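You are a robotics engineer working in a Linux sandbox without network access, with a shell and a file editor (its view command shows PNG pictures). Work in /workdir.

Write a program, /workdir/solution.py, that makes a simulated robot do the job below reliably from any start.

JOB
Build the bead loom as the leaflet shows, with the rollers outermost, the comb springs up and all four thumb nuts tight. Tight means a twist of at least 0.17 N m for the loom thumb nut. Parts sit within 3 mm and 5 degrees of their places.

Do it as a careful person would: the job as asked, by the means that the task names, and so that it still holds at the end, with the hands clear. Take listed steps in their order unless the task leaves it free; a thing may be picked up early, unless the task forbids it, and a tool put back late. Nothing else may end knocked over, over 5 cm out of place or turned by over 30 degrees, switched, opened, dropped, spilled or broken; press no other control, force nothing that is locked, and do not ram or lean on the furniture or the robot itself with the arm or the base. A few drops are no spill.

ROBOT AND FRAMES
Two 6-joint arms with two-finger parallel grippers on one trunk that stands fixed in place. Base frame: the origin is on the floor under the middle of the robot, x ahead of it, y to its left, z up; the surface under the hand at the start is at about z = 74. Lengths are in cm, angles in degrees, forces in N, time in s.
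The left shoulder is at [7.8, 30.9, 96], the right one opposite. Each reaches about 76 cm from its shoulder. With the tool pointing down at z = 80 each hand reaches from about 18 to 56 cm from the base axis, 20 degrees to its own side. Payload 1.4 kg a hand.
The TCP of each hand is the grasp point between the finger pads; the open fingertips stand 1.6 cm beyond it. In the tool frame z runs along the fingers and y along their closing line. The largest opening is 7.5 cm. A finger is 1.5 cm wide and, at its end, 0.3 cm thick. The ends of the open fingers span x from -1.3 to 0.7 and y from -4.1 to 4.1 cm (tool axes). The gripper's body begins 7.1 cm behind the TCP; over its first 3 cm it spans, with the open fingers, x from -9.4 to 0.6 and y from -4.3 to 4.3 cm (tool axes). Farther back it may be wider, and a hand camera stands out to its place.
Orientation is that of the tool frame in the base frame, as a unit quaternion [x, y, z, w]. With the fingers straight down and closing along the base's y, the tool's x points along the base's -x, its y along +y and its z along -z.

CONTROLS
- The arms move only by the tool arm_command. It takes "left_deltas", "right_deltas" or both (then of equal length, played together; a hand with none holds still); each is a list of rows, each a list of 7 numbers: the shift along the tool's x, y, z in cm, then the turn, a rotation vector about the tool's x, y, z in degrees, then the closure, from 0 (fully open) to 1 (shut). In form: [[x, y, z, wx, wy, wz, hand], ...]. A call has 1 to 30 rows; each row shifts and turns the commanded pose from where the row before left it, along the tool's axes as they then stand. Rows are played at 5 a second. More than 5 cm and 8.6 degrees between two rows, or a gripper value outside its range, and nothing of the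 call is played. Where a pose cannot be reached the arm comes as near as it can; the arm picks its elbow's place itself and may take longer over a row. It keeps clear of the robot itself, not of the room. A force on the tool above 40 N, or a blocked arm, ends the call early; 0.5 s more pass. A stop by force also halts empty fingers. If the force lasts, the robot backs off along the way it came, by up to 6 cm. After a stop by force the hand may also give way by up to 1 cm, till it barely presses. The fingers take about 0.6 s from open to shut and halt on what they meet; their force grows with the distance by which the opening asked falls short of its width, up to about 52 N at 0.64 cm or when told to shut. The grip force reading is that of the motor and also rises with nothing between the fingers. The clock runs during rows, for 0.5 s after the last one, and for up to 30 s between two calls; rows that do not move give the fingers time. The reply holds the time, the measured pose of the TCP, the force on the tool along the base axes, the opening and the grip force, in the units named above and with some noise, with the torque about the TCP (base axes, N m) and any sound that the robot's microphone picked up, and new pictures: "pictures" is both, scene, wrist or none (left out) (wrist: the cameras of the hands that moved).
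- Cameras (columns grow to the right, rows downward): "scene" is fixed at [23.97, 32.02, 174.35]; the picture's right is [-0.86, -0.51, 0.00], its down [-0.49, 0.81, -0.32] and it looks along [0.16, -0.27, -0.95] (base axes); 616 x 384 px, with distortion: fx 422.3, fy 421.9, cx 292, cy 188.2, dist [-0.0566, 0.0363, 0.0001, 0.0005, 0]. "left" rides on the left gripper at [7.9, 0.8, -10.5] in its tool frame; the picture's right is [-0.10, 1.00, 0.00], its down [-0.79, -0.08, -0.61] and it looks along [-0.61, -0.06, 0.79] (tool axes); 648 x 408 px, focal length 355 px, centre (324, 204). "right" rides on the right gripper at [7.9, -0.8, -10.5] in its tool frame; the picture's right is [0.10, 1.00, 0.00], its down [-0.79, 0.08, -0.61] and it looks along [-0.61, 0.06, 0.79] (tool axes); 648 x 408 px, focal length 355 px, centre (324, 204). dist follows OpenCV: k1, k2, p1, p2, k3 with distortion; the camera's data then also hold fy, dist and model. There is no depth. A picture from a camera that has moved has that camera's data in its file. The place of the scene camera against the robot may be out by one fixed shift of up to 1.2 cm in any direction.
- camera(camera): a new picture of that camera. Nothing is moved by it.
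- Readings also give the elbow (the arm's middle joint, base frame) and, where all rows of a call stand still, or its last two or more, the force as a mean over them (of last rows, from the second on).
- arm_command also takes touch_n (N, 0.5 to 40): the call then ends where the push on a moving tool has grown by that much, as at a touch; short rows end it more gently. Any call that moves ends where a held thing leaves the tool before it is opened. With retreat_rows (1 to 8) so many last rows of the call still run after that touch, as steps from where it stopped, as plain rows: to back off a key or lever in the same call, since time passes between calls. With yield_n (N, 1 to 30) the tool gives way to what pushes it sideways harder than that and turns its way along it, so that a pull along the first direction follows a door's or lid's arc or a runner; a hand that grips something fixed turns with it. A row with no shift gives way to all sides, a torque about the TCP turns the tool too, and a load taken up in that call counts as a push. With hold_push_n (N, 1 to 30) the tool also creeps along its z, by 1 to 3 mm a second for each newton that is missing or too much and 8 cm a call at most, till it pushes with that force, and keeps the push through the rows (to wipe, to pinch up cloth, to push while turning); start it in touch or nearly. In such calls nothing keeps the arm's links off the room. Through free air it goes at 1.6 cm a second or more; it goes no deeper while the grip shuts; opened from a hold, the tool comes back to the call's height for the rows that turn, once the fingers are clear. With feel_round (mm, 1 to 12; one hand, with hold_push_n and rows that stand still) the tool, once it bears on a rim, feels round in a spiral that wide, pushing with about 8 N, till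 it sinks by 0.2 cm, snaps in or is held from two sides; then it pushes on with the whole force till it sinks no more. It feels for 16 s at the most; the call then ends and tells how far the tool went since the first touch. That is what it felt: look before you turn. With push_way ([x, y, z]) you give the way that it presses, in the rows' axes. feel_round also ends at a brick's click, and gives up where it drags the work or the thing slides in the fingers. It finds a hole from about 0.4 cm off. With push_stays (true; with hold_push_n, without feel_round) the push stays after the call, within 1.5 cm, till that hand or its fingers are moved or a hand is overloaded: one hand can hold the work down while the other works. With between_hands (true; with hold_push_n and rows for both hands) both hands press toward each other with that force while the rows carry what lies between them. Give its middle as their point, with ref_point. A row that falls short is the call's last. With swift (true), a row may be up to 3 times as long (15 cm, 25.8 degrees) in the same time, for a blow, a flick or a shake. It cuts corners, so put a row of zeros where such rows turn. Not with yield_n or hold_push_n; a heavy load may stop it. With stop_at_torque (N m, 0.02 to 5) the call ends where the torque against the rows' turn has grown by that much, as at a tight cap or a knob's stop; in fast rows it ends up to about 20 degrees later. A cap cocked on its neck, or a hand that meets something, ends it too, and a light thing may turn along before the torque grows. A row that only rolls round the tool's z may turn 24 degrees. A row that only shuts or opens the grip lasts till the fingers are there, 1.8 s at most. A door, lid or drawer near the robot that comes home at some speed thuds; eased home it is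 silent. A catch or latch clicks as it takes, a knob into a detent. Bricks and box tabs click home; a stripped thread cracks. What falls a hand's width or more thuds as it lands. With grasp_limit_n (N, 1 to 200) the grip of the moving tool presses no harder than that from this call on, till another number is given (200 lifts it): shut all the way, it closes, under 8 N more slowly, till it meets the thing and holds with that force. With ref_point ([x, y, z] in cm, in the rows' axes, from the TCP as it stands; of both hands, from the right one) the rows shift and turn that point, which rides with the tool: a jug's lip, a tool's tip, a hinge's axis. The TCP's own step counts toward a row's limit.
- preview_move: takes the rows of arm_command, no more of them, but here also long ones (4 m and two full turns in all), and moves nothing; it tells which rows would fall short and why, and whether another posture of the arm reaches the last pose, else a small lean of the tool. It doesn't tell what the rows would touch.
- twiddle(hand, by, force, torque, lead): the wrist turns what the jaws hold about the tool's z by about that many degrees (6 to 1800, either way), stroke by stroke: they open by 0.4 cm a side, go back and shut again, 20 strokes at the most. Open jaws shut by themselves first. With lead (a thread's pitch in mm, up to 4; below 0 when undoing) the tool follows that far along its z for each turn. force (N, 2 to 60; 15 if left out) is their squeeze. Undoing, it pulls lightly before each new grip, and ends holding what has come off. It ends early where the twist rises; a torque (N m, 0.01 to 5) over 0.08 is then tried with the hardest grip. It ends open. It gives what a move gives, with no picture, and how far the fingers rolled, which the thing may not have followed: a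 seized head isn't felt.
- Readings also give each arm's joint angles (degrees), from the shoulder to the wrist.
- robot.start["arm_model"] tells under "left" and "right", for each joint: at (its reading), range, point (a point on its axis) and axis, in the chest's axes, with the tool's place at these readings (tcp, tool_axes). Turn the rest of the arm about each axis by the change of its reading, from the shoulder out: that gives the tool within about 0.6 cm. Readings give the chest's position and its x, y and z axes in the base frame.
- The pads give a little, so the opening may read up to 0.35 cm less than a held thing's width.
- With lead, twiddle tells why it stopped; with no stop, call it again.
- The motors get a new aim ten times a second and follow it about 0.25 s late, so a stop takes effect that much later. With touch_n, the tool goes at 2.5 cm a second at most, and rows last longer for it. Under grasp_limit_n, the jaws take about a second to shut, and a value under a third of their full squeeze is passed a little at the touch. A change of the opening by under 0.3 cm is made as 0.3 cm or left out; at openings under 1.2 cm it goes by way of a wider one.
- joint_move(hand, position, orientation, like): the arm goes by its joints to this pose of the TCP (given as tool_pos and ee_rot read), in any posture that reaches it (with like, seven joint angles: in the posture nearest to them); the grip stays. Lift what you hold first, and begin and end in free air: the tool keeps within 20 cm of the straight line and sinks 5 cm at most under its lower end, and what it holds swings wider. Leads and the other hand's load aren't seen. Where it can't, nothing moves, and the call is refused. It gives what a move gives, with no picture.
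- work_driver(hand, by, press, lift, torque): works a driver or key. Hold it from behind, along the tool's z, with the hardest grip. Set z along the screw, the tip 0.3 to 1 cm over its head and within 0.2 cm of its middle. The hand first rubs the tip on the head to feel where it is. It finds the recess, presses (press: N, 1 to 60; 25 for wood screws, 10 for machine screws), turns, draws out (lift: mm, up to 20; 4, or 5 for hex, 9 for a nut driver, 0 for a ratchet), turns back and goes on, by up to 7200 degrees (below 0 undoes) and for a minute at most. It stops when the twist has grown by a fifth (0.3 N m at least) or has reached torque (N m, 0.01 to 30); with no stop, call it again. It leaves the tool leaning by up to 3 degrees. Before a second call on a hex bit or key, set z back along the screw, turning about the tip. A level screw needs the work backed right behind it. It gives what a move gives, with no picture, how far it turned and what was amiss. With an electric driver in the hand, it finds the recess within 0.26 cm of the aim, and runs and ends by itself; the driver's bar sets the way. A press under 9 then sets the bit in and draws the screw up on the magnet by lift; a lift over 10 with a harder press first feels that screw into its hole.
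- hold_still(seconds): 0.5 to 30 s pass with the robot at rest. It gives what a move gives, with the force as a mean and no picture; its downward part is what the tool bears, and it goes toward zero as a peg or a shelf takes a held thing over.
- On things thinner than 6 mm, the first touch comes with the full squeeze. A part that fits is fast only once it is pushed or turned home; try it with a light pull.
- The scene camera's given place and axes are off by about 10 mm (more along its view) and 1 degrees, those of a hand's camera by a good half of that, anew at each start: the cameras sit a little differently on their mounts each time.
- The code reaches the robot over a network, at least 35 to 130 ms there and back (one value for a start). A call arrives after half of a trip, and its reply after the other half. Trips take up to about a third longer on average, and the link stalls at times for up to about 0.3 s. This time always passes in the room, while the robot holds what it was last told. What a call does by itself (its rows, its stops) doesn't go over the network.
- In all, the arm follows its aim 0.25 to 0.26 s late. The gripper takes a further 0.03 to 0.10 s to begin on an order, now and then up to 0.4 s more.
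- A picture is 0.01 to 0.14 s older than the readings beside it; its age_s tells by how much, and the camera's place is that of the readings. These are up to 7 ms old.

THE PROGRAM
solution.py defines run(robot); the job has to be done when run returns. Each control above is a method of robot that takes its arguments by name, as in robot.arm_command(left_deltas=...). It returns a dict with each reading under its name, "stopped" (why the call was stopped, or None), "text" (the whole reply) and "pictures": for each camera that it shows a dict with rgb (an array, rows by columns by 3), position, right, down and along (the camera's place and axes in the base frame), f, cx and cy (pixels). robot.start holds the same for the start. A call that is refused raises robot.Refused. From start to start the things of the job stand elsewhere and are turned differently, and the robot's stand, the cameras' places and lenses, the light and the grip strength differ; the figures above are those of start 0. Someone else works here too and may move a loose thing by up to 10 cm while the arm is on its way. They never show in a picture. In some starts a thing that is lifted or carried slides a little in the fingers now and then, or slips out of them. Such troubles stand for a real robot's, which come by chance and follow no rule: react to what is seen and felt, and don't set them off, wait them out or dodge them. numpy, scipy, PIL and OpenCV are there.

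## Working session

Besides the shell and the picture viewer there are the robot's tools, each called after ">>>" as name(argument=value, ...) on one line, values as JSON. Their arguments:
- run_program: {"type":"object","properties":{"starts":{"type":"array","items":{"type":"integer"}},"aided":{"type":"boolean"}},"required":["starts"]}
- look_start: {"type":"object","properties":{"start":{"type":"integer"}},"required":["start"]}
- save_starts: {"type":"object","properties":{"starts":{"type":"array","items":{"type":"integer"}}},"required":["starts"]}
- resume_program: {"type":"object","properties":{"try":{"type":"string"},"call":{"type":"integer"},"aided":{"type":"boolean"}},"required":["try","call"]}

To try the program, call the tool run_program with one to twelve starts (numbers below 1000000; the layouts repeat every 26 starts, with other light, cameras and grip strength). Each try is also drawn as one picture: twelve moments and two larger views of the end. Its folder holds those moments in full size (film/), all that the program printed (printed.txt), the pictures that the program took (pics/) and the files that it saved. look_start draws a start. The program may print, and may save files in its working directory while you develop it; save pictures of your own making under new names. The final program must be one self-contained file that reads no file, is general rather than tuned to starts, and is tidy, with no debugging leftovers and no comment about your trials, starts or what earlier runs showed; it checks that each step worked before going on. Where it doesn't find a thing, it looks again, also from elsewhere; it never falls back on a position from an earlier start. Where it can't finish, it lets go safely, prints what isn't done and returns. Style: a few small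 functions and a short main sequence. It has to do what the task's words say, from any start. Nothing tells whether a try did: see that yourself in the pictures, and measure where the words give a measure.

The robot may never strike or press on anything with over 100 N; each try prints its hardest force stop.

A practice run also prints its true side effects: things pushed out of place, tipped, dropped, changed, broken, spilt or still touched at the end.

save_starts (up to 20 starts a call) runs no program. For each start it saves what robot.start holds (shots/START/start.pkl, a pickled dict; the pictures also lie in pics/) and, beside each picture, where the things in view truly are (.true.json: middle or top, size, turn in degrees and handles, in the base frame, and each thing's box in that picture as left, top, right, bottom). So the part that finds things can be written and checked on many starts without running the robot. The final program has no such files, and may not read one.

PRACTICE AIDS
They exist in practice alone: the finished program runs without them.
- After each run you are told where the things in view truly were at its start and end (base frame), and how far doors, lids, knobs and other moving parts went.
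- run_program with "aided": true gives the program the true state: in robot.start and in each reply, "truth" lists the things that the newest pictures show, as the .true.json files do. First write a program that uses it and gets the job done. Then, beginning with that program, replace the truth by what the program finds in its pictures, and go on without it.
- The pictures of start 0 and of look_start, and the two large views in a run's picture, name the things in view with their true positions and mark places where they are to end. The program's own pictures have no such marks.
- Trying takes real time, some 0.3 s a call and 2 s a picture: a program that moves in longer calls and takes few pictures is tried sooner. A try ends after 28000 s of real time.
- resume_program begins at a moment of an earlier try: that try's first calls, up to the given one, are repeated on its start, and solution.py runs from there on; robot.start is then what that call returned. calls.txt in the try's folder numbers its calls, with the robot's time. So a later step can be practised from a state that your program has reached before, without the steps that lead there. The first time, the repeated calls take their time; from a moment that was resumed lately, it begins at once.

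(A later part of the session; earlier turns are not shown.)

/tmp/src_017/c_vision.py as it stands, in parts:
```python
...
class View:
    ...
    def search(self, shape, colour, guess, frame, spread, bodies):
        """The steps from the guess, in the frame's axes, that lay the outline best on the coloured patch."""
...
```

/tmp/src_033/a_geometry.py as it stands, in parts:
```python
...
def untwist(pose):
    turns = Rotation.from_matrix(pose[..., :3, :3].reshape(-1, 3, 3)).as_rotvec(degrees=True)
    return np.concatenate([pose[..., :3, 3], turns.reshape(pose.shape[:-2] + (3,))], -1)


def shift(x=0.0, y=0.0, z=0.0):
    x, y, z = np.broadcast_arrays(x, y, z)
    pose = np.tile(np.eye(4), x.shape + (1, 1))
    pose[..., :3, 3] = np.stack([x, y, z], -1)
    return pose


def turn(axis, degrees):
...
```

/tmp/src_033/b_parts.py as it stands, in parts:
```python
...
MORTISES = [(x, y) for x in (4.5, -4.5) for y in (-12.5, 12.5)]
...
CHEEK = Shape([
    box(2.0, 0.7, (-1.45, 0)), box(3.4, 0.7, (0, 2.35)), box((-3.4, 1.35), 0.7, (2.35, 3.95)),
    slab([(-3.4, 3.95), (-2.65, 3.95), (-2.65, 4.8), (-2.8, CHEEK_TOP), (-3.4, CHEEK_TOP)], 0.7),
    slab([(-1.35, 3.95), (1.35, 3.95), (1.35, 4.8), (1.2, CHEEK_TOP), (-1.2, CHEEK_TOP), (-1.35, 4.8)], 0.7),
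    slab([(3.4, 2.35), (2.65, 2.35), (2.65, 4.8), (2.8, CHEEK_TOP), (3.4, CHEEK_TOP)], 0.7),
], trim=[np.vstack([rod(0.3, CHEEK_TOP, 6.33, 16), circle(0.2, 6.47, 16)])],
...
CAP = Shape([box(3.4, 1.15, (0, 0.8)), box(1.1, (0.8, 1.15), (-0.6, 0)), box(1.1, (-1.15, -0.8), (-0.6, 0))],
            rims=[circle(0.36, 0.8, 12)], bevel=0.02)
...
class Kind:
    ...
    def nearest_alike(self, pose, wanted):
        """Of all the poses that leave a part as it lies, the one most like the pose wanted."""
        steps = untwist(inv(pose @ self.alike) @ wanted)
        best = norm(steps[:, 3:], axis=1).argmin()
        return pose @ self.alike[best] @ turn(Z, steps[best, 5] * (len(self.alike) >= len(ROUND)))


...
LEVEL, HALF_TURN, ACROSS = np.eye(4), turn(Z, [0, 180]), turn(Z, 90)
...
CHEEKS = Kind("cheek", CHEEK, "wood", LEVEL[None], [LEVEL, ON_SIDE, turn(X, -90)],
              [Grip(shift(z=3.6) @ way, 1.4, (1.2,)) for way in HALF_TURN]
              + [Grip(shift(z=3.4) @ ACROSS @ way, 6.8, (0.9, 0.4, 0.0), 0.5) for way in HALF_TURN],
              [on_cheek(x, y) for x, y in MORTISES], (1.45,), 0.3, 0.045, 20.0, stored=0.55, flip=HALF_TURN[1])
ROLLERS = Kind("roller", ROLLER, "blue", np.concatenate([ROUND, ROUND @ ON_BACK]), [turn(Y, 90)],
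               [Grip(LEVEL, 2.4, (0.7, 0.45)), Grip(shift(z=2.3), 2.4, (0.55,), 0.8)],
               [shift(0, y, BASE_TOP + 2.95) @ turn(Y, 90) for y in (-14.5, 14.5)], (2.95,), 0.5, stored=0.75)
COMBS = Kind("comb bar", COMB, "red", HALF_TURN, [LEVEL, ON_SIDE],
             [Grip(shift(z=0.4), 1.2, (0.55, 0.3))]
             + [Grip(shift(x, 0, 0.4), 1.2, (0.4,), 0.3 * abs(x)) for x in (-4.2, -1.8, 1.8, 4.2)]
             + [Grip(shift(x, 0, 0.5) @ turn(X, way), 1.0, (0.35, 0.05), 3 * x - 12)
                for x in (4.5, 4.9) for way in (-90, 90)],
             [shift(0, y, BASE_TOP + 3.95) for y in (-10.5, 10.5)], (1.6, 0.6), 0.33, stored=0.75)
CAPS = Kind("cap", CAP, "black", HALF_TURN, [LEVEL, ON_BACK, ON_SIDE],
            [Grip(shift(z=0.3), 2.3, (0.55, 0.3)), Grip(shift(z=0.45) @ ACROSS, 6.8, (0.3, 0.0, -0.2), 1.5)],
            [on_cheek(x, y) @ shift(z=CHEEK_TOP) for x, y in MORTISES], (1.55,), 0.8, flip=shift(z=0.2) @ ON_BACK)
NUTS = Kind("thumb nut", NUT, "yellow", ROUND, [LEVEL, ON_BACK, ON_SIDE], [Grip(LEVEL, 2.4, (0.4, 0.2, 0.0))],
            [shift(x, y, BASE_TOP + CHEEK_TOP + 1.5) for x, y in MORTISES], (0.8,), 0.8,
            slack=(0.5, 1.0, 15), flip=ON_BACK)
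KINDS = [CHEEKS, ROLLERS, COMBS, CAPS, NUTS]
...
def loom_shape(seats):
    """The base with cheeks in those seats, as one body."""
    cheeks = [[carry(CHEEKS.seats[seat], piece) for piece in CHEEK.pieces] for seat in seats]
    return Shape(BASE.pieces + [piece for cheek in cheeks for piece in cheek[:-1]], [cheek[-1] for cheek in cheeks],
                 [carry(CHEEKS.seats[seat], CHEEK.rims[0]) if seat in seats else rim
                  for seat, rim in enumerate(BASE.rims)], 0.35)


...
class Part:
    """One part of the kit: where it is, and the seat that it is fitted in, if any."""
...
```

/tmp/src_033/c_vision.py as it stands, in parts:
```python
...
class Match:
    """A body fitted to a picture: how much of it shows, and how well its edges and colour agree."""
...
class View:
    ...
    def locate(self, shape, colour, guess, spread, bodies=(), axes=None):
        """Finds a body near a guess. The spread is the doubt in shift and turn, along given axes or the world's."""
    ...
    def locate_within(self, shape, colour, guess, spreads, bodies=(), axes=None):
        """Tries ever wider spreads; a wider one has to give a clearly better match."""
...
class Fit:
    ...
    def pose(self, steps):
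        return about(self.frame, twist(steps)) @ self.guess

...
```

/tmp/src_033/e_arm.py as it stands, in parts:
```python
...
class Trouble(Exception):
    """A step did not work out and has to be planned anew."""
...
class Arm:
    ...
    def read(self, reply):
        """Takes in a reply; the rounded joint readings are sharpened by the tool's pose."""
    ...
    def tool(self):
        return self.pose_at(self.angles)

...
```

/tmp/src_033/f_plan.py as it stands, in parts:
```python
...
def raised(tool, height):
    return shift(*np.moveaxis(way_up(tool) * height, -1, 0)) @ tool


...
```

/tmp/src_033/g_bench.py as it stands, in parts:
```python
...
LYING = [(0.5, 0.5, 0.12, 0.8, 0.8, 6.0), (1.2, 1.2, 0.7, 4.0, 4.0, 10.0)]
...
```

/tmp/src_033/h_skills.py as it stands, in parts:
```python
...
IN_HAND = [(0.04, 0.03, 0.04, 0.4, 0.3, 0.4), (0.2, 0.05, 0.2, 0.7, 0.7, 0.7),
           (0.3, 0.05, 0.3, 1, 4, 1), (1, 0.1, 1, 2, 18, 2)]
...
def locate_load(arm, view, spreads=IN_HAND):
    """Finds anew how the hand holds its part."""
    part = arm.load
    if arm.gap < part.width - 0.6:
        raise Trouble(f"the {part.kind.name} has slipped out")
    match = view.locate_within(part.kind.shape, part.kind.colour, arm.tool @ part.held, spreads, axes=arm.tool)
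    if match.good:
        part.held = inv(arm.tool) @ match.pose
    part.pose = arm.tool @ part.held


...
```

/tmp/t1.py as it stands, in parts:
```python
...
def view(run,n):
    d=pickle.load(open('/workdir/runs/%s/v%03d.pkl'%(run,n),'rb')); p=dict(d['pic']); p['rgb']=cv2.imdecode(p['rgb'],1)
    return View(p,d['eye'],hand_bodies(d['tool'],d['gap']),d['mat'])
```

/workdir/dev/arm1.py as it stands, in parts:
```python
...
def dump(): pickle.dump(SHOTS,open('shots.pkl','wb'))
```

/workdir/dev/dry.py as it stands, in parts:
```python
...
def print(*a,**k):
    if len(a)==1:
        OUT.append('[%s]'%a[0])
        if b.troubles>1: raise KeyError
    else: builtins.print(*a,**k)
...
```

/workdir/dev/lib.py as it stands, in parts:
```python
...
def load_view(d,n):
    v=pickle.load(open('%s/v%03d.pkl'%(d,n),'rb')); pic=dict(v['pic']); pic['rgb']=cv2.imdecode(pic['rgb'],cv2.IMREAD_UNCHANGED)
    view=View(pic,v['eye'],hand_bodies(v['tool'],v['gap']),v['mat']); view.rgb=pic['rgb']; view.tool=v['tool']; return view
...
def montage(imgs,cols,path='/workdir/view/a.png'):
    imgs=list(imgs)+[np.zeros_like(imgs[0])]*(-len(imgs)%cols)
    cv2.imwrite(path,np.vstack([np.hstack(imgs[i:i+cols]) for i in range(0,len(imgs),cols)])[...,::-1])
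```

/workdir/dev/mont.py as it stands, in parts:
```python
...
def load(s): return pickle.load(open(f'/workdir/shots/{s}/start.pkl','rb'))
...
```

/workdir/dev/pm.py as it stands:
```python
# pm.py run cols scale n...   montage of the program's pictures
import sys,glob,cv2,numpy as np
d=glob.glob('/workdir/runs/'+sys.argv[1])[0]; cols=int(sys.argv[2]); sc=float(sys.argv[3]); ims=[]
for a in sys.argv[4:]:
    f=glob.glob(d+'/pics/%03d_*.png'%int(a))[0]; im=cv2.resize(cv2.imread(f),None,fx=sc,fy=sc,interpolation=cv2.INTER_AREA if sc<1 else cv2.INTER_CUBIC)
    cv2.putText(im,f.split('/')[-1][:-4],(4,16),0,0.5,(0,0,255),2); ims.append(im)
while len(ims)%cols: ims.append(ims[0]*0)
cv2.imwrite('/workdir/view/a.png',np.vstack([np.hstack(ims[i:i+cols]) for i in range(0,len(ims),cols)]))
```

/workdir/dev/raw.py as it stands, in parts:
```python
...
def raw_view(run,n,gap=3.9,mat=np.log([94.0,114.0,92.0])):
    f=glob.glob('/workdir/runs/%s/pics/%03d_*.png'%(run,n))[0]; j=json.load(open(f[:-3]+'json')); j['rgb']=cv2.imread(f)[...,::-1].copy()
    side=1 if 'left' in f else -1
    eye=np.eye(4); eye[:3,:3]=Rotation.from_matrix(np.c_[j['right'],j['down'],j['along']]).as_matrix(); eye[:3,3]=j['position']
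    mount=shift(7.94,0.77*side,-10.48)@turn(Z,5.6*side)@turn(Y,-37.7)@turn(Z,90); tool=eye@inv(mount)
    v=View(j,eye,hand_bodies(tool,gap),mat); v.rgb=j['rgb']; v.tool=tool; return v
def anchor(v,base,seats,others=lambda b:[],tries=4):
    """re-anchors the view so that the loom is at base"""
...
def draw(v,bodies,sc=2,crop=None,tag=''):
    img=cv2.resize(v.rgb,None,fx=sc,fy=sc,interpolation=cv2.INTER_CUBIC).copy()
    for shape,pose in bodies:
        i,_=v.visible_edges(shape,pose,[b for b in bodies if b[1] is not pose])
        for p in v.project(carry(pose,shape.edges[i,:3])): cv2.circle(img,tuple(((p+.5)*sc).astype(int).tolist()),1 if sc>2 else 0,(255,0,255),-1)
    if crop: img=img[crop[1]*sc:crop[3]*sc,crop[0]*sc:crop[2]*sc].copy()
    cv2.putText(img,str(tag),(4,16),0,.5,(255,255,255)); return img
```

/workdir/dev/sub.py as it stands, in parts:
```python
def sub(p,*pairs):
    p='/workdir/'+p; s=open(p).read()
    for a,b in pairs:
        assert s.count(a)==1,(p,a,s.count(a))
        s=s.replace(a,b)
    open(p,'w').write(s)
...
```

View /workdir/view/a.png

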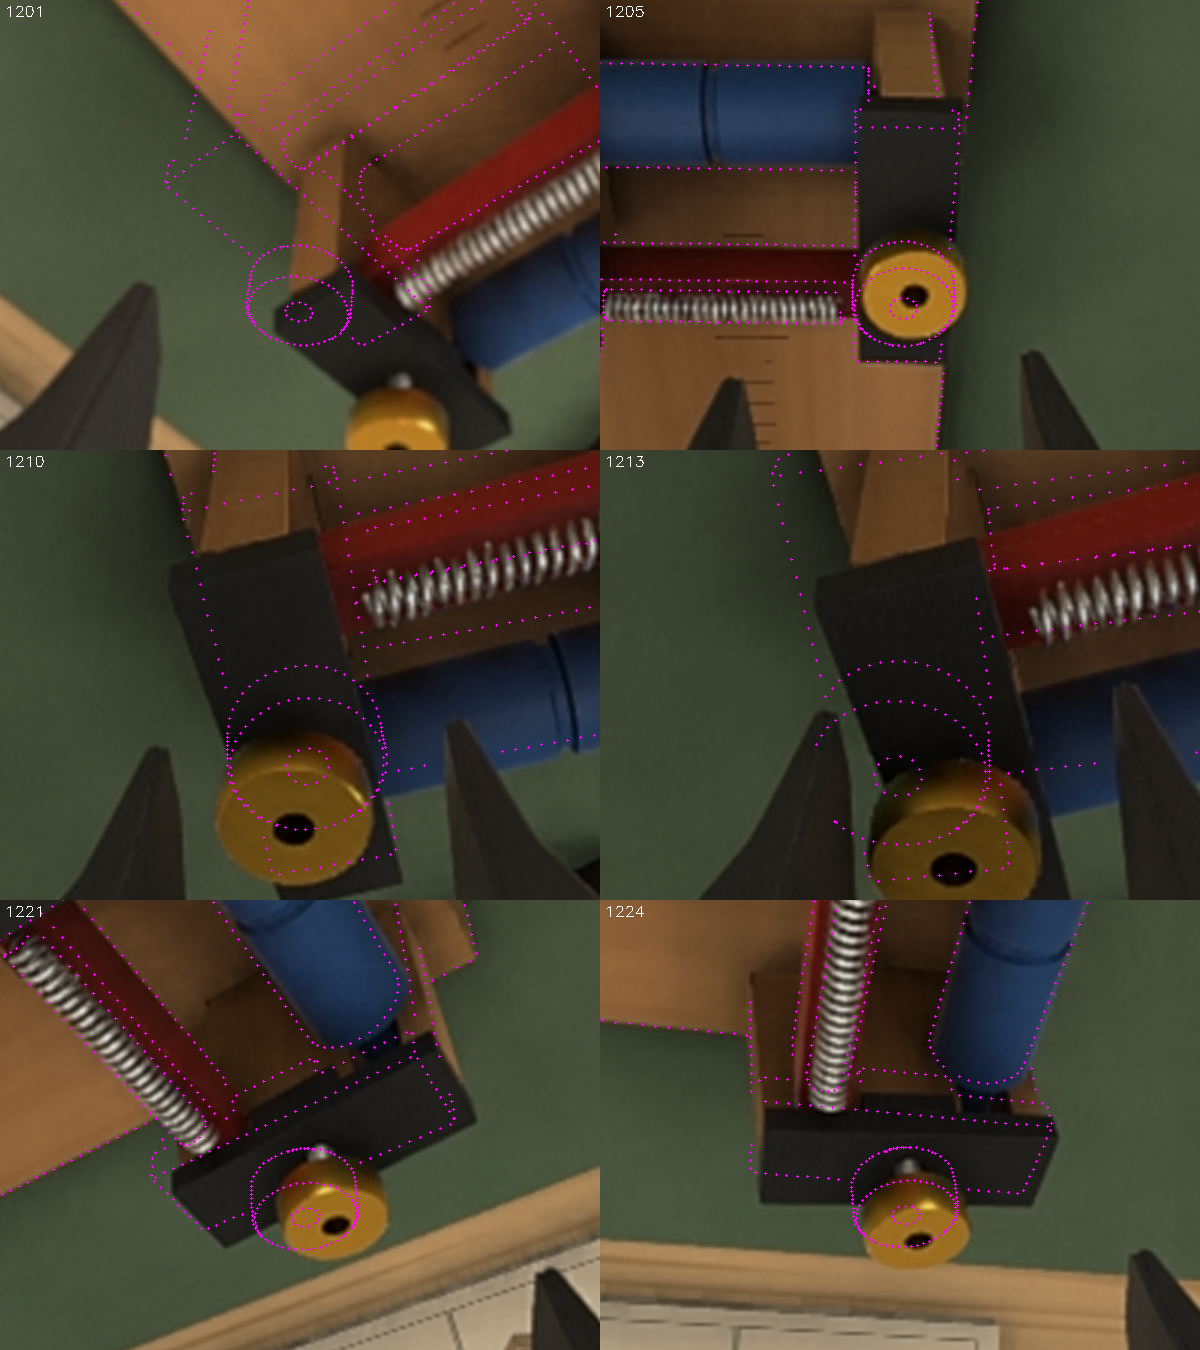

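```bash
cd /workdir; cat > /tmp/a116.py <<'EOF'
exec(open('/workdir/dev/raw.py').read())
base=shift(43.8,3.5,74); seats=(1,3,0)
print(MORTISES)
ims=[]
v=raw_view('033_start116',295,1.4)
best=Match(LEVEL)
for way in HALF_TURN:
  for ang in range(-60,61,15):
    held=inv(shift(z=3.6)@way@turn(Y,180+ang)@shift(z=1.2-1.6))
    m=v.locate(CHEEK,'wood',v.tool@held,(.3,.2,.3,1,6,1),axes=v.tool)
    if m.score>best.score: best=m
held=inv(v.tool)@best.pose; print(295,'e%.2f c%.2f n%d'%(best.edges,best.colour,best.seen),untwist(held)); ims.append(draw(v,[(CHEEK,best.pose)],2,(200,20,460,280),295))
for n in (298,301,310,312):
    v=raw_view('033_start116',n,1.4)
    for k in range(3):
        m=v.locate_within(CHEEK,'wood',v.tool@held,IN_HAND,axes=v.tool)
        print(n,'e%.2f c%.2f n%d'%(m.edges,m.colour,m.seen),m.good,untwist(inv(v.tool)@m.pose@inv(held)))
    ims.append(draw(v,[(CHEEK,m.pose)],2,(200,20,460,280),n))
v=raw_view('033_start116',327,2.9); m=anchor(v,base,seats); print('loom',m.edges,m.seen)
g=shift(43.5,8.0,76.2+1.45)@turn(Z,59)
for yaw in (0,180):
  for k in range(2):
    m=v.locate_within(CHEEK,'wood',g@turn(Z,yaw),LYING,[(loom_shape(seats),base)]); print(327,yaw,'e%.2f c%.2f n%d cl%.2f'%(m.edges,m.colour,m.seen,m.closeness),untwist(m.pose))
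    if yaw==0: mm=m
ims.append(draw(v,[(CHEEK,mm.pose),(loom_shape(seats),base)],2,(200,0,460,260),327))
montage(ims,3)
EOF
python3 /tmp/a116.py
```

```text
[(4.5, -12.5), (4.5, 12.5), (-4.5, -12.5), (-4.5, 12.5)]
295 e0.63 c0.97 n117 [   0.23    0.33    4.28 -179.2     0.33   15.7 ]
298 e0.63 c0.92 n119 True [ 0.25  0.01  1.7   0.02  5.36 -0.65]
298 e0.71 c0.98 n126 True [ 0.41 -0.01  2.39 -0.2   4.19 -0.44]
298 e0.61 c0.91 n117 True [-0.12 -0.03  2.13 -0.34 13.53 -0.36]
301 e0.49 c0.86 n114 False [-0.26 -0.01  1.72  0.16 25.25 -0.53]
301 e0.53 c0.83 n98 False [-0.08  0.02  1.27  0.86 20.09 -0.73]
301 e0.37 c0.71 n132 False [-0.02 -0.06 -0.11 -0.66 -1.56 -0.08]
310 e0.51 c0.81 n156 False [  1.83  -0.07   2.22  -0.21 -22.88  -1.22]
310 e0.56 c0.90 n148 True [  1.05  -0.08   2.71  -0.33 -13.17  -0.61]
310 e0.77 c0.97 n130 True [ 0.29 -0.05  2.87 -0.19 -0.89 -0.86]
312 e0.46 c0.71 n132 False [-0.02 -0.05  0.03 -0.37  0.02 -0.09]
312 e0.46 c0.71 n132 False [-0.02 -0.05  0.03 -0.37  0.02 -0.09]
312 e0.46 c0.71 n132 False [-0.02 -0.05  0.03 -0.38  0.03 -0.09]
loom 0.9259259259259259 243
327 0 e0.87 c1.00 n144 cl0.69 [43.48  7.85 77.65  0.14  0.02 59.44]
327 0 e0.87 c1.00 n144 cl0.69 [43.47  7.85 77.65  0.15  0.03 59.49]
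327 180 e0.84 c0.99 n148 cl0.68 [  43.47    7.85   77.65   -0.01    0.22 -120.43]
327 180 e0.84 c0.99 n148 cl0.68 [  43.47    7.85   77.65   -0.02    0.22 -120.43]
```

View /workdir/view/a.png

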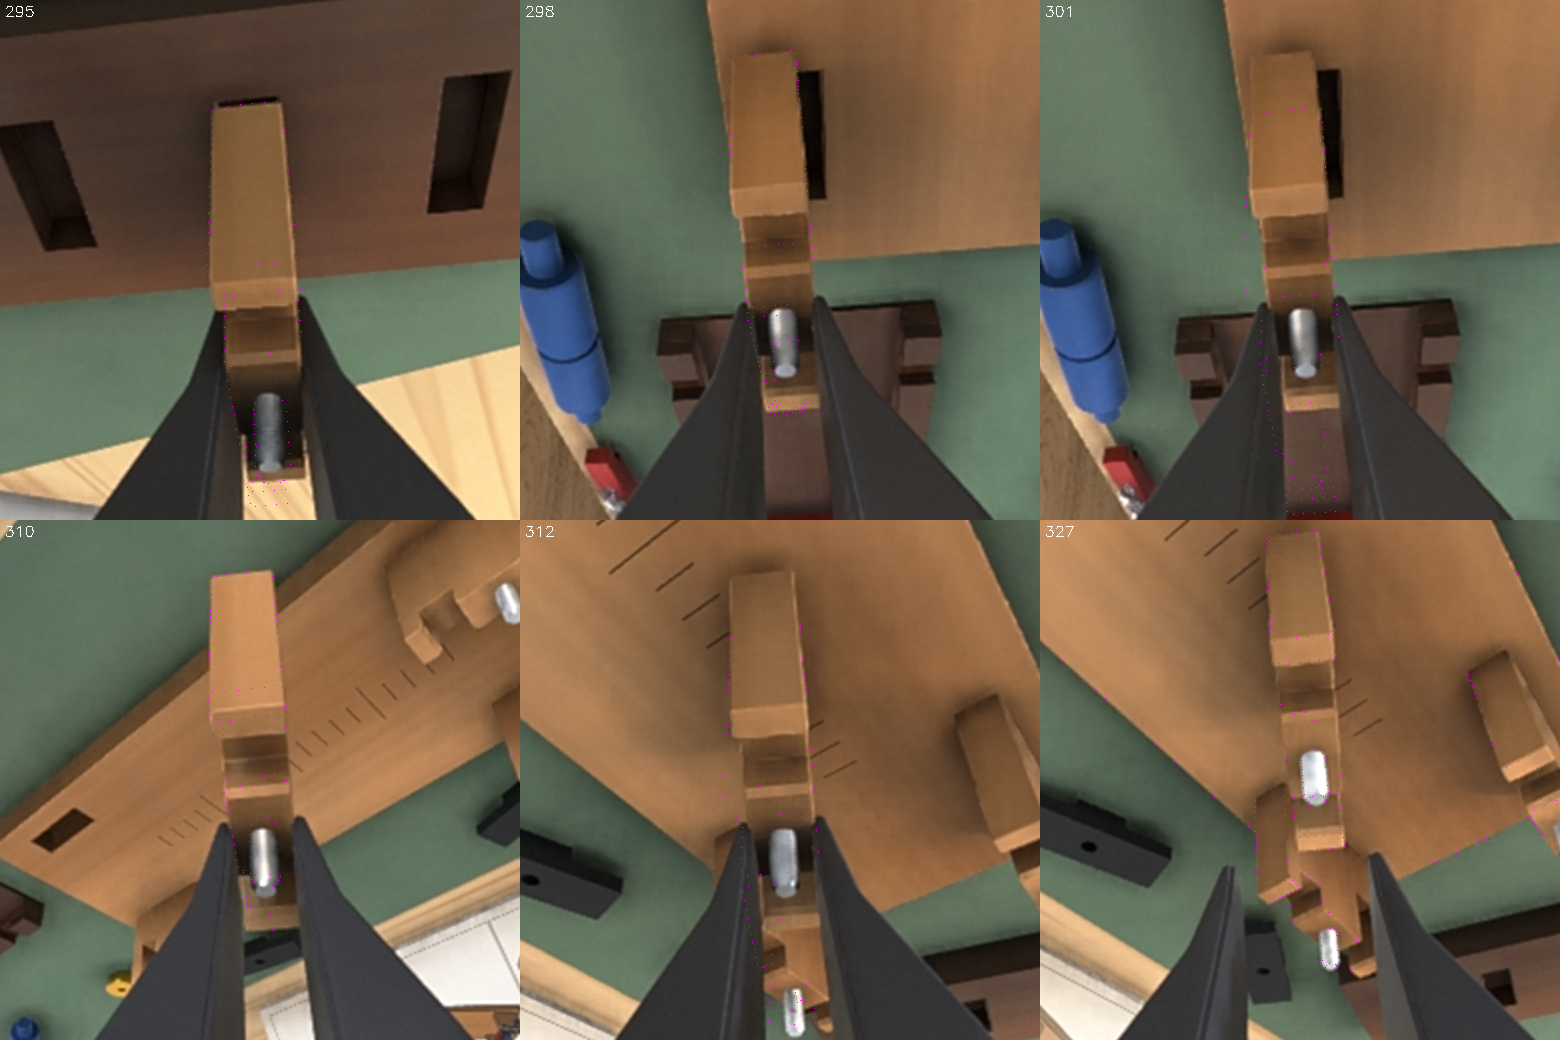

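```bash
cd /workdir; cat > dev/pl.py <<'EOF'
# pl.py run from to : picture list with camera heights
import sys,glob,json
d='/workdir/runs/'+sys.argv[1]; L=sorted((int(f.split('/')[-1].split('_')[0]),f) for f in glob.glob(d+'/pics/*.json'))
print(' '.join('%d%s(%.0f)'%(n,f.split('_')[-1][0],json.load(open(f))['position'][2]) for n,f in L if int(sys.argv[2])<=n<=int(sys.argv[3])))
EOF
python3 dev/pl.py 033_start111 90 1500
```

```text
93r(100) 96r(100) 98r(100) 102l(96) 104l(96) 108l(95) 110l(94) 119l(93) 123l(94) 125l(93) 136l(92) 140l(92) 143l(92) 158l(91) 162l(93) 166l(90) 168l(90) 174l(88) 178l(88) 180l(88) 182l(88) 192l(93) 196l(103) 201l(95) 204l(95) 211l(93) 214l(94) 216l(93) 225l(92) 227l(92) 238l(91) 243l(94) 246l(93) 248l(92) 259l(91) 262l(92) 264l(91) 275l(90) 277l(90) 283l(90) 285l(90) 289l(90) 295l(90) 298l(90) 311l(88) 316l(93) 318l(93) 321l(89) 323l(88) 333l(87) 335l(92) 337l(92) 344l(91) 356l(88) 360l(96) 365r(89) 368r(88) 375r(88) 377r(94) 379r(93) 383r(93) 394r(89) 399r(95) 403r(90) 406r(88) 411r(89) 415r(89) 432l(90) 434l(88) 442l(88) 445l(95) 447l(94) 451l(93) 454l(92) 455l(92) 459l(92) 461l(92) 467l(91) 471l(97) 477r(90) 483r(102) 487r(91) 489r(90) 504r(90) 508r(91) 522r(90) 524r(88) 533r(88) 536r(96) 538r(94) 541r(94) 545r(92) 546r(92) 557r(93) 562r(93) 567r(91) 572r(96) 577l(92) 579l(90) 592l(89) 594l(98) 596l(97) 600l(96) 604l(96) 613l(94) 617l(98) 621l(85) 627l(103) 631r(87) 633r(85) 641r(85) 645r(93) 647r(92) 657r(91) 659r(91) 667r(89) 671r(97) 675l(82) 677l(82) 683l(82) 685l(90) 687l(89) 689l(89) 698l(86) 702l(98) 705l(86) 707l(87) 719l(86) 722l(94) 724l(93) 734l(92) 740l(91) 744l(98) 748r(89) 750r(87) 763r(102) 766r(89) 768r(87) 782r(102) 786r(89) 788r(87) 801r(102) 804r(89) 806r(87) 823r(102) 827r(89) 829r(87) 846r(102) 849r(89) 851r(87) 864r(102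) 868r(89) 870r(87) 882r(87) 884r(96) 886r(94) 890r(94) 892r(94) 897r(94) 899r(94) 904r(94) 911r(99) 914r(95) 916r(93) 922r(93) 928r(93) 934r(93) 942r(93) 948r(93) 958r(93) 967r(93) 974r(93) 980r(93) 990r(93) 1009r(90) 1011r(88) 1018r(88) 1021r(98) 1024r(96) 1031r(96) 1035r(95) 1038r(95) 1043r(95) 1050r(99) 1054r(97) 1056r(95) 1062r(95) 1069r(95) 1075r(95) 1084r(95) 1090r(95) 1097r(95) 1105r(95) 1111r(95) 1117r(95) 1124r(95) 1140r(87) 1142r(85) 1149r(85) 1152r(85) 1167l(91) 1169l(89) 1176l(89) 1178l(98) 1181l(97) 1184l(96) 1189l(96) 1191l(95) 1197l(95) 1204l(100) 1207l(98) 1209l(97) 1216l(97) 1222l(97) 1228l(97) 1236l(96) 1242l(96) 1248l(96) 1257l(96) 1263l(96) 1271l(96) 1277l(96) 1295r(91) 1297r(89) 1305r(89) 1310r(89) 1326l(91) 1328l(89) 1334l(89) 1336l(98) 1338l(97) 1341l(97) 1346l(96) 1348l(95) 1353l(95) 1360l(100) 1363l(98) 1365l(96) 1371l(96) 1379l(96) 1386l(96) 1393l(96) 1399l(96) 1405l(96) 1412l(96) 1418l(96) 1423l(96) 1431l(96)
```

```bash
cd /workdir; python3 dev/pm.py 033_start111 3 0.7 748 750 763 766 768 786 788 806 829 851 870 882; for n in 750 768 788 806 829 851 870; do cat runs/033_start111/pics/${n}_right.json | cut -c1-150; echo; done
```

```text
{"position": [52.42, -12.83, 87.02], "right": [0.9934, 0.1087, -0.0357], "down": [0.102, -0.6998, 0.707], "along": [0.052, -0.706, -0.7063], "f": 354.

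{"position": [56.56, -30.68, 87.37], "right": [-0.9591, -0.2828, -0.0134], "down": [-0.2094, 0.6763, 0.7063], "along": [-0.1906, 0.6802, -0.7079], "f"

{"position": [46.8, -15.51, 87.28], "right": [0.691, 0.7223, -0.0271], "down": [0.5236, -0.4743, 0.7077], "along": [0.4983, -0.5032, -0.706], "f": 354

{"position": [44.48, -19.72, 87.25], "right": [0.2364, 0.9713, -0.027], "down": [0.6884, -0.1479, 0.7101], "along": [0.6857, -0.1864, -0.7035], "f": 3

{"position": [51.59, -30.64, 87.4], "right": [-0.9723, 0.2332, -0.0184], "down": [0.1526, 0.6919, 0.7057], "along": [0.1772, 0.6833, -0.7082], "f": 35

{"position": [44.73, -24.37, 87.26], "right": [-0.2819, 0.9591, -0.0251], "down": [0.6753, 0.2169, 0.705], "along": [0.6816, 0.1818, -0.7089], "f": 35

{"position": [47.5, -28.56, 87.38], "right": [-0.7247, 0.6888, -0.0199], "down": [0.4807, 0.526, 0.7016], "along": [0.4937, 0.4988, -0.7123], "f": 354
```

View /workdir/view/a.png

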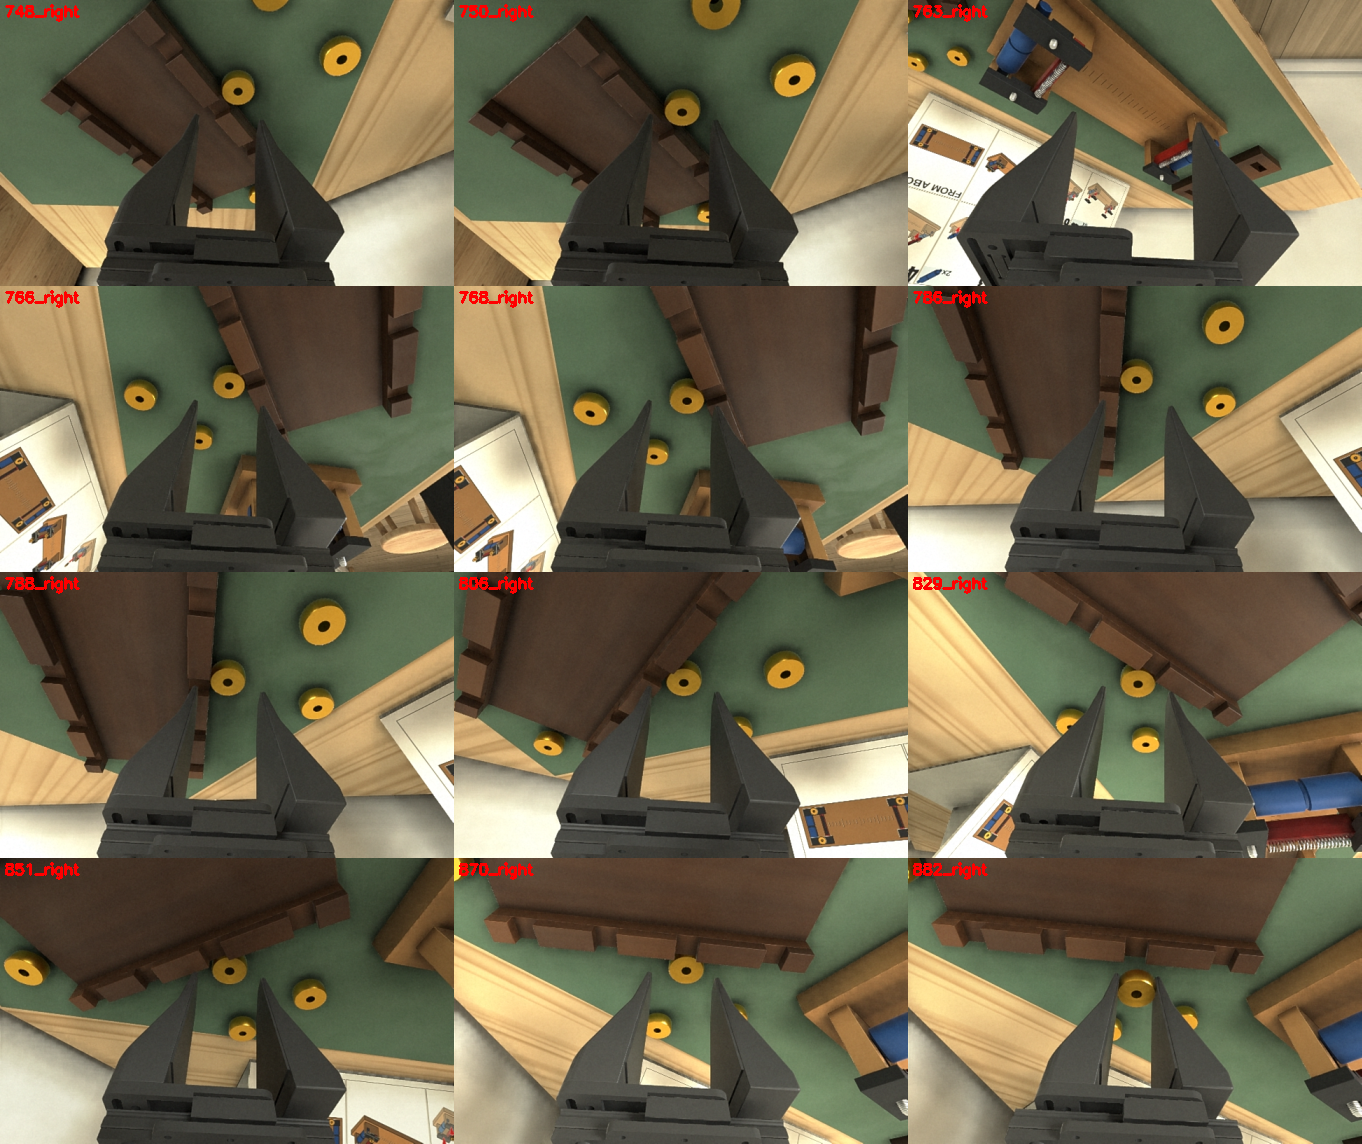

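```bash
cd /workdir; python3 dev/pl.py 033_start111 60 100; python3 dev/pm.py 033_start111 3 0.7 $(python3 dev/pl.py 033_start111 69 100 | tr ' ' '\n' | sed 's/[lr].*//' | head -9) 166 168 174 178 180 182
```

```text
61r(94) 64r(99) 67r(94) 69r(95) 72r(100) 75r(100) 79r(100) 83l(100) 87l(100) 89l(101) 93r(100) 96r(100) 98r(100)
```

View /workdir/view/a.png

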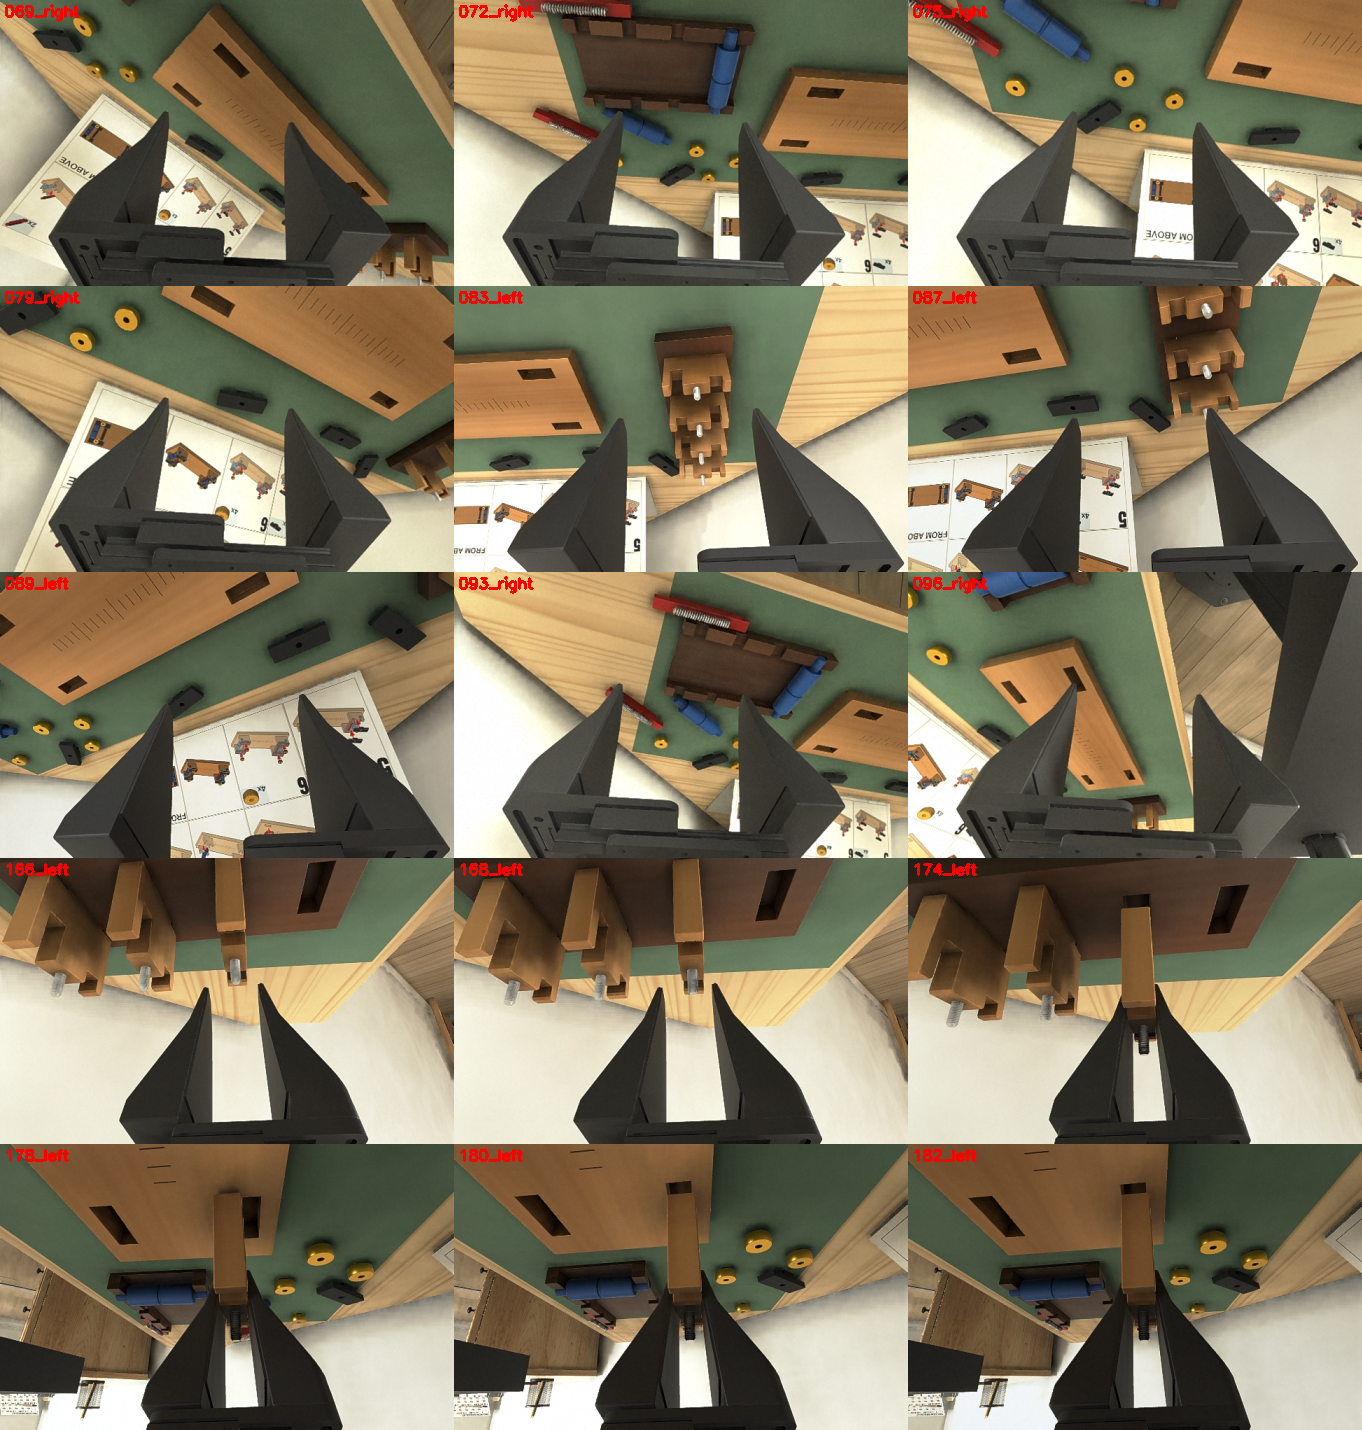

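```bash
cd /workdir; cat runs/032_start*/log.txt | grep -c "fast True"; cat runs/032_start*/log.txt | grep -c "fast False"; cat > /tmp/fast.py <<'EOF'
import glob,re
import numpy as np
for d in sorted(glob.glob('/workdir/runs/032_start*')):
    L=open(d+'/log.txt').read().split('\n'); out=[]
    for i,l in enumerate(L):
        if 'IS_FAST' in l:
            j=i+1; caps=[]
            while ' fast ' not in L[j] and j<i+30:
                m=re.search(r'v(\d+) CAP n(\d+) e([\d.]+) c([\d.]+) at \[(.*?)\]',L[j])
                if m: caps.append((m[1],float(m[3]),float(m[5].split()[2])))
                j+=1
            if len(caps)==2: out.append('%s:v%s e%.1f/%.1f %+.2f'%(L[j].split()[-1][0],caps[0][0],caps[0][1],caps[1][1],caps[1][2]-caps[0][2]))
    print(d[-8:],' | '.join(out))
EOF
python3 /tmp/fast.py
```

```text
48
0
start100 T:v186 e0.5/1.0 +0.08 | T:v216 e0.6/0.5 +0.10 | T:v244 e1.0/1.0 +0.10 | T:v275 e0.6/0.6 +0.03
start101 T:v196 e0.9/0.9 +0.09 | T:v225 e0.6/0.9 +0.03 | T:v251 e1.0/1.0 +0.07 | T:v273 e1.0/1.0 +0.06
_start76 T:v189 e1.0/0.8 +0.08 | T:v217 e0.5/0.6 +0.01 | T:v239 e0.6/1.0 +0.02 | T:v268 e1.0/0.8 +0.08
_start77 T:v186 e0.5/0.5 +0.10 | T:v217 e0.4/0.5 -0.01 | T:v247 e1.0/0.5 +0.00 | T:v270 e0.5/0.6 +0.15
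_start80 T:v208 e0.9/0.6 +0.15 | T:v238 e0.5/0.5 +0.09 | T:v262 e0.8/0.9 +0.04 | T:v286 e0.7/0.3 +0.19
_start82 T:v202 e0.5/0.5 +0.12 | T:v235 e0.7/0.5 +0.11 | T:v280 e0.9/0.4 +0.28 | T:v306 e0.6/0.9 +0.14
_start88 T:v173 e0.9/0.9 +0.07 | T:v204 e1.0/1.0 +0.09 | T:v234 e1.0/0.6 +0.04 | T:v259 e0.6/0.9 +0.07
_start89 T:v171 e0.7/0.5 +0.02 | T:v211 e0.9/0.6 -0.10 | T:v240 e0.7/0.8 +0.24 | T:v263 e0.6/0.9 +0.03
_start91 T:v159 e0.7/0.6 +0.14 | T:v187 e0.7/0.7 +0.00 | T:v217 e0.6/0.6 +0.03 | T:v239 e1.0/1.0 +0.07
_start92 T:v184 e0.9/0.9 +0.06 | T:v208 e1.0/0.6 +0.17 | T:v234 e0.6/0.9 +0.08 | T:v261 e0.6/0.6 +0.10
_start96 T:v178 e0.6/0.6 +0.07 | T:v208 e0.6/0.7 -0.02 | T:v237 e1.0/0.5 -0.04 | T:v261 e1.0/1.0 +0.12
_start99 T:v272 e1.0/1.0 +0.00 | T:v294 e0.7/0.8 +0.04 | T:v316 e0.4/0.4 +0.18 | T:v343 e0.8/0.5 +0.25
```

```bash
cd /workdir; cat > /tmp/inhand.py <<'EOF'
exec(open('/workdir/dev/lib.py').read())
import collections
S=collections.defaultdict(list); CASES=[]
for d in sorted(glob.glob('/workdir/runs/032_start*')):
    M=pickle.load(open(d+'/matches.pkl','rb')); G=collections.defaultdict(list)
    for m in M:
        if tuple(m[7]) in IN_HAND: G[m[0],m[1]].append(m)
    for (n,name),ms in G.items():
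        b=max(ms,key=lambda m:m[5]*min(m[6],.8)); S[name].append((b[5],b[6],b[4])); CASES.append((d,n,name,ms[0][2],b[3],b[5],b[6]))
for k,v in S.items():
    v=np.array(v); good=[Match(LEVEL,s,e,c).good for e,c,s in v]; print(k,len(v),'edges pct',np.percentile(v[:,0],[0,2,10,25,50]),'not good',len(v)-sum(good))
pickle.dump(CASES,open('/tmp/cases.pkl','wb'))
EOF
python3 /tmp/inhand.py
```

```text
CHEEK 437 edges pct [0.58 0.68 0.72 0.75 0.8 ] not good 0
ROLLER 145 edges pct [0.52 0.63 0.73 0.83 0.89] not good 2
COMB 352 edges pct [0.72 0.77 0.84 0.87 0.9 ] not good 0
CAP 290 edges pct [0.4  0.73 0.85 0.89 0.93] not good 5
NUT 320 edges pct [0.75 0.84 0.88 0.91 0.95] not good 0
```

```bash
cd /workdir; cat > /tmp/fix1.py <<'EOF'
exec(open('/workdir/dev/sub.py').read())
sub('src/h_skills.py',
('''    """Finds anew how the hand holds its part."""
    part = arm.load
    if arm.gap < part.width - 0.6:
        raise Trouble(f"the {part.kind.name} has slipped out")
    match = view.locate_within(part.kind.shape, part.kind.colour, arm.tool @ part.held, spreads, axes=arm.tool)
''','''    """Finds anew how the hand holds its part, which may have slid down between the pads."""
    part, kind = arm.load, arm.load.kind
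    if arm.gap < part.width - 0.6:
        raise Trouble(f"the {kind.name} has slipped out")
    match = view.locate_within(kind.shape, kind.colour, arm.tool @ part.held, spreads, axes=arm.tool)
    if not (match.good and match.edges > 0.72):
        slid = [view.locate(kind.shape, kind.colour, raised(arm.tool, -slide) @ part.held, IN_HAND[2], axes=arm.tool)
                for slide in np.arange(0.5, 0.6 * kind.shape.radius, 0.5)]
        match = max([match] + [other for other in slid if other.score > match.score + 0.06], key=lambda m: m.score)
'''))
EOF
python3 /tmp/fix1.py; cat > /tmp/t_slide.py <<'EOF'
exec(open('/workdir/dev/raw.py').read())
print([ (k.name,round(k.shape.radius,2)) for k in KINDS])
CASES=pickle.load(open('/tmp/cases.pkl','rb')); K={'CHEEK':CHEEKS,'ROLLER':ROLLERS,'COMB':COMBS,'CAP':CAPS,'NUT':NUTS}
class A: pass
def trial(d,n,name,guess,pose,off):
    v=load_view(d,n); a=A(); a.tool=v.tool; a.gap=9; a.load=Part(K[name],pose,width=1,held=inv(v.tool)@raised(v.tool,off)@inv(v.tool)@(pose if off else guess))
    t=time.time(); locate_load(a,v); e=untwist(inv(pose)@K[name].nearest_alike(a.load.pose,pose)); return norm(e[:3]),norm(e[3:]),time.time()-t
rng=np.random.default_rng(int(sys.argv[1]))
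if sys.argv[1]=='0':
    low=[c for c in CASES if c[5]<0.73]; print(len(low),'low cases')
    for c in low:
        r=trial(*c[:5],0)
        if r[0]>.2 or r[1]>3: print(c[0][-8:],c[1],c[2],'e%.2f'%c[5],np.array(r))
else:
    for name,offs in (('CHEEK',(0.7,1.3,2.0,2.6)),('COMB',(0.7,1.3)),('ROLLER',(0.8,1.5)),('CAP',(0.7,)),('NUT',(0.6,))):
        cs=[c for c in CASES if c[2]==name and c[5]>.78]
        for off in offs:
            R=np.array([trial(*cs[i][:5],off) for i in rng.choice(len(cs),12)]); print(name,off,'ok',((R[:,0]<.25)&(R[:,1]<4)).sum(),'of 12',R[:,0].round(1),'t %.1f'%R[:,2].mean(),flush=True)
EOF
export OMP_NUM_THREADS=1 OPENBLAS_NUM_THREADS=1; (timeout 550 python3 /tmp/t_slide.py 0 > /tmp/s0.txt 2>&1 &) ; timeout 550 python3 /tmp/t_slide.py 1; cat /tmp/s0.txt
```

```text
[('cheek', np.float64(4.49)), ('roller', np.float64(5.33)), ('comb bar', np.float64(5.26)), ('cap', np.float64(3.66)), ('thumb nut', np.float64(1.34))]
CHEEK 0.7 ok 8 of 12 [0.  0.5 0.  0.  0.  0.3 0.1 0.  0.  0.3 0.4 0. ] t 0.8
CHEEK 1.3 ok 12 of 12 [0.  0.  0.  0.  0.  0.  0.  0.  0.  0.  0.  0.1] t 1.3
CHEEK 2.0 ok 11 of 12 [0.  0.  0.  0.  0.2 0.1 0.1 0.  0.1 0.4 0.  0. ] t 1.0
CHEEK 2.6 ok 12 of 12 [0.  0.  0.  0.  0.  0.  0.1 0.  0.  0.  0.  0.1] t 1.2
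COMB 0.7 ok 8 of 12 [0.1 0.3 0.1 0.2 0.1 0.2 0.3 0.2 0.2 0.  0.3 0.3] t 0.4
COMB 1.3 ok 11 of 12 [0.  0.  0.  0.1 0.  0.1 0.  0.1 0.1 0.1 0.6 0. ] t 0.5
ROLLER 0.8 ok 12 of 12 [0.2 0.2 0.1 0.  0.1 0.  0.2 0.1 0.  0.1 0.  0. ] t 0.5
ROLLER 1.5 ok 12 of 12 [0.  0.  0.  0.1 0.  0.  0.  0.1 0.  0.1 0.1 0. ] t 0.7
CAP 0.7 ok 12 of 12 [0.1 0.  0.1 0.  0.2 0.2 0.2 0.1 0.2 0.2 0.1 0.1] t 0.3
NUT 0.6 ok 5 of 12 [0.1 0.3 0.3 0.3 0.2 0.2 0.3 0.2 0.3 0.1 0.3 0.3] t 0.3
```

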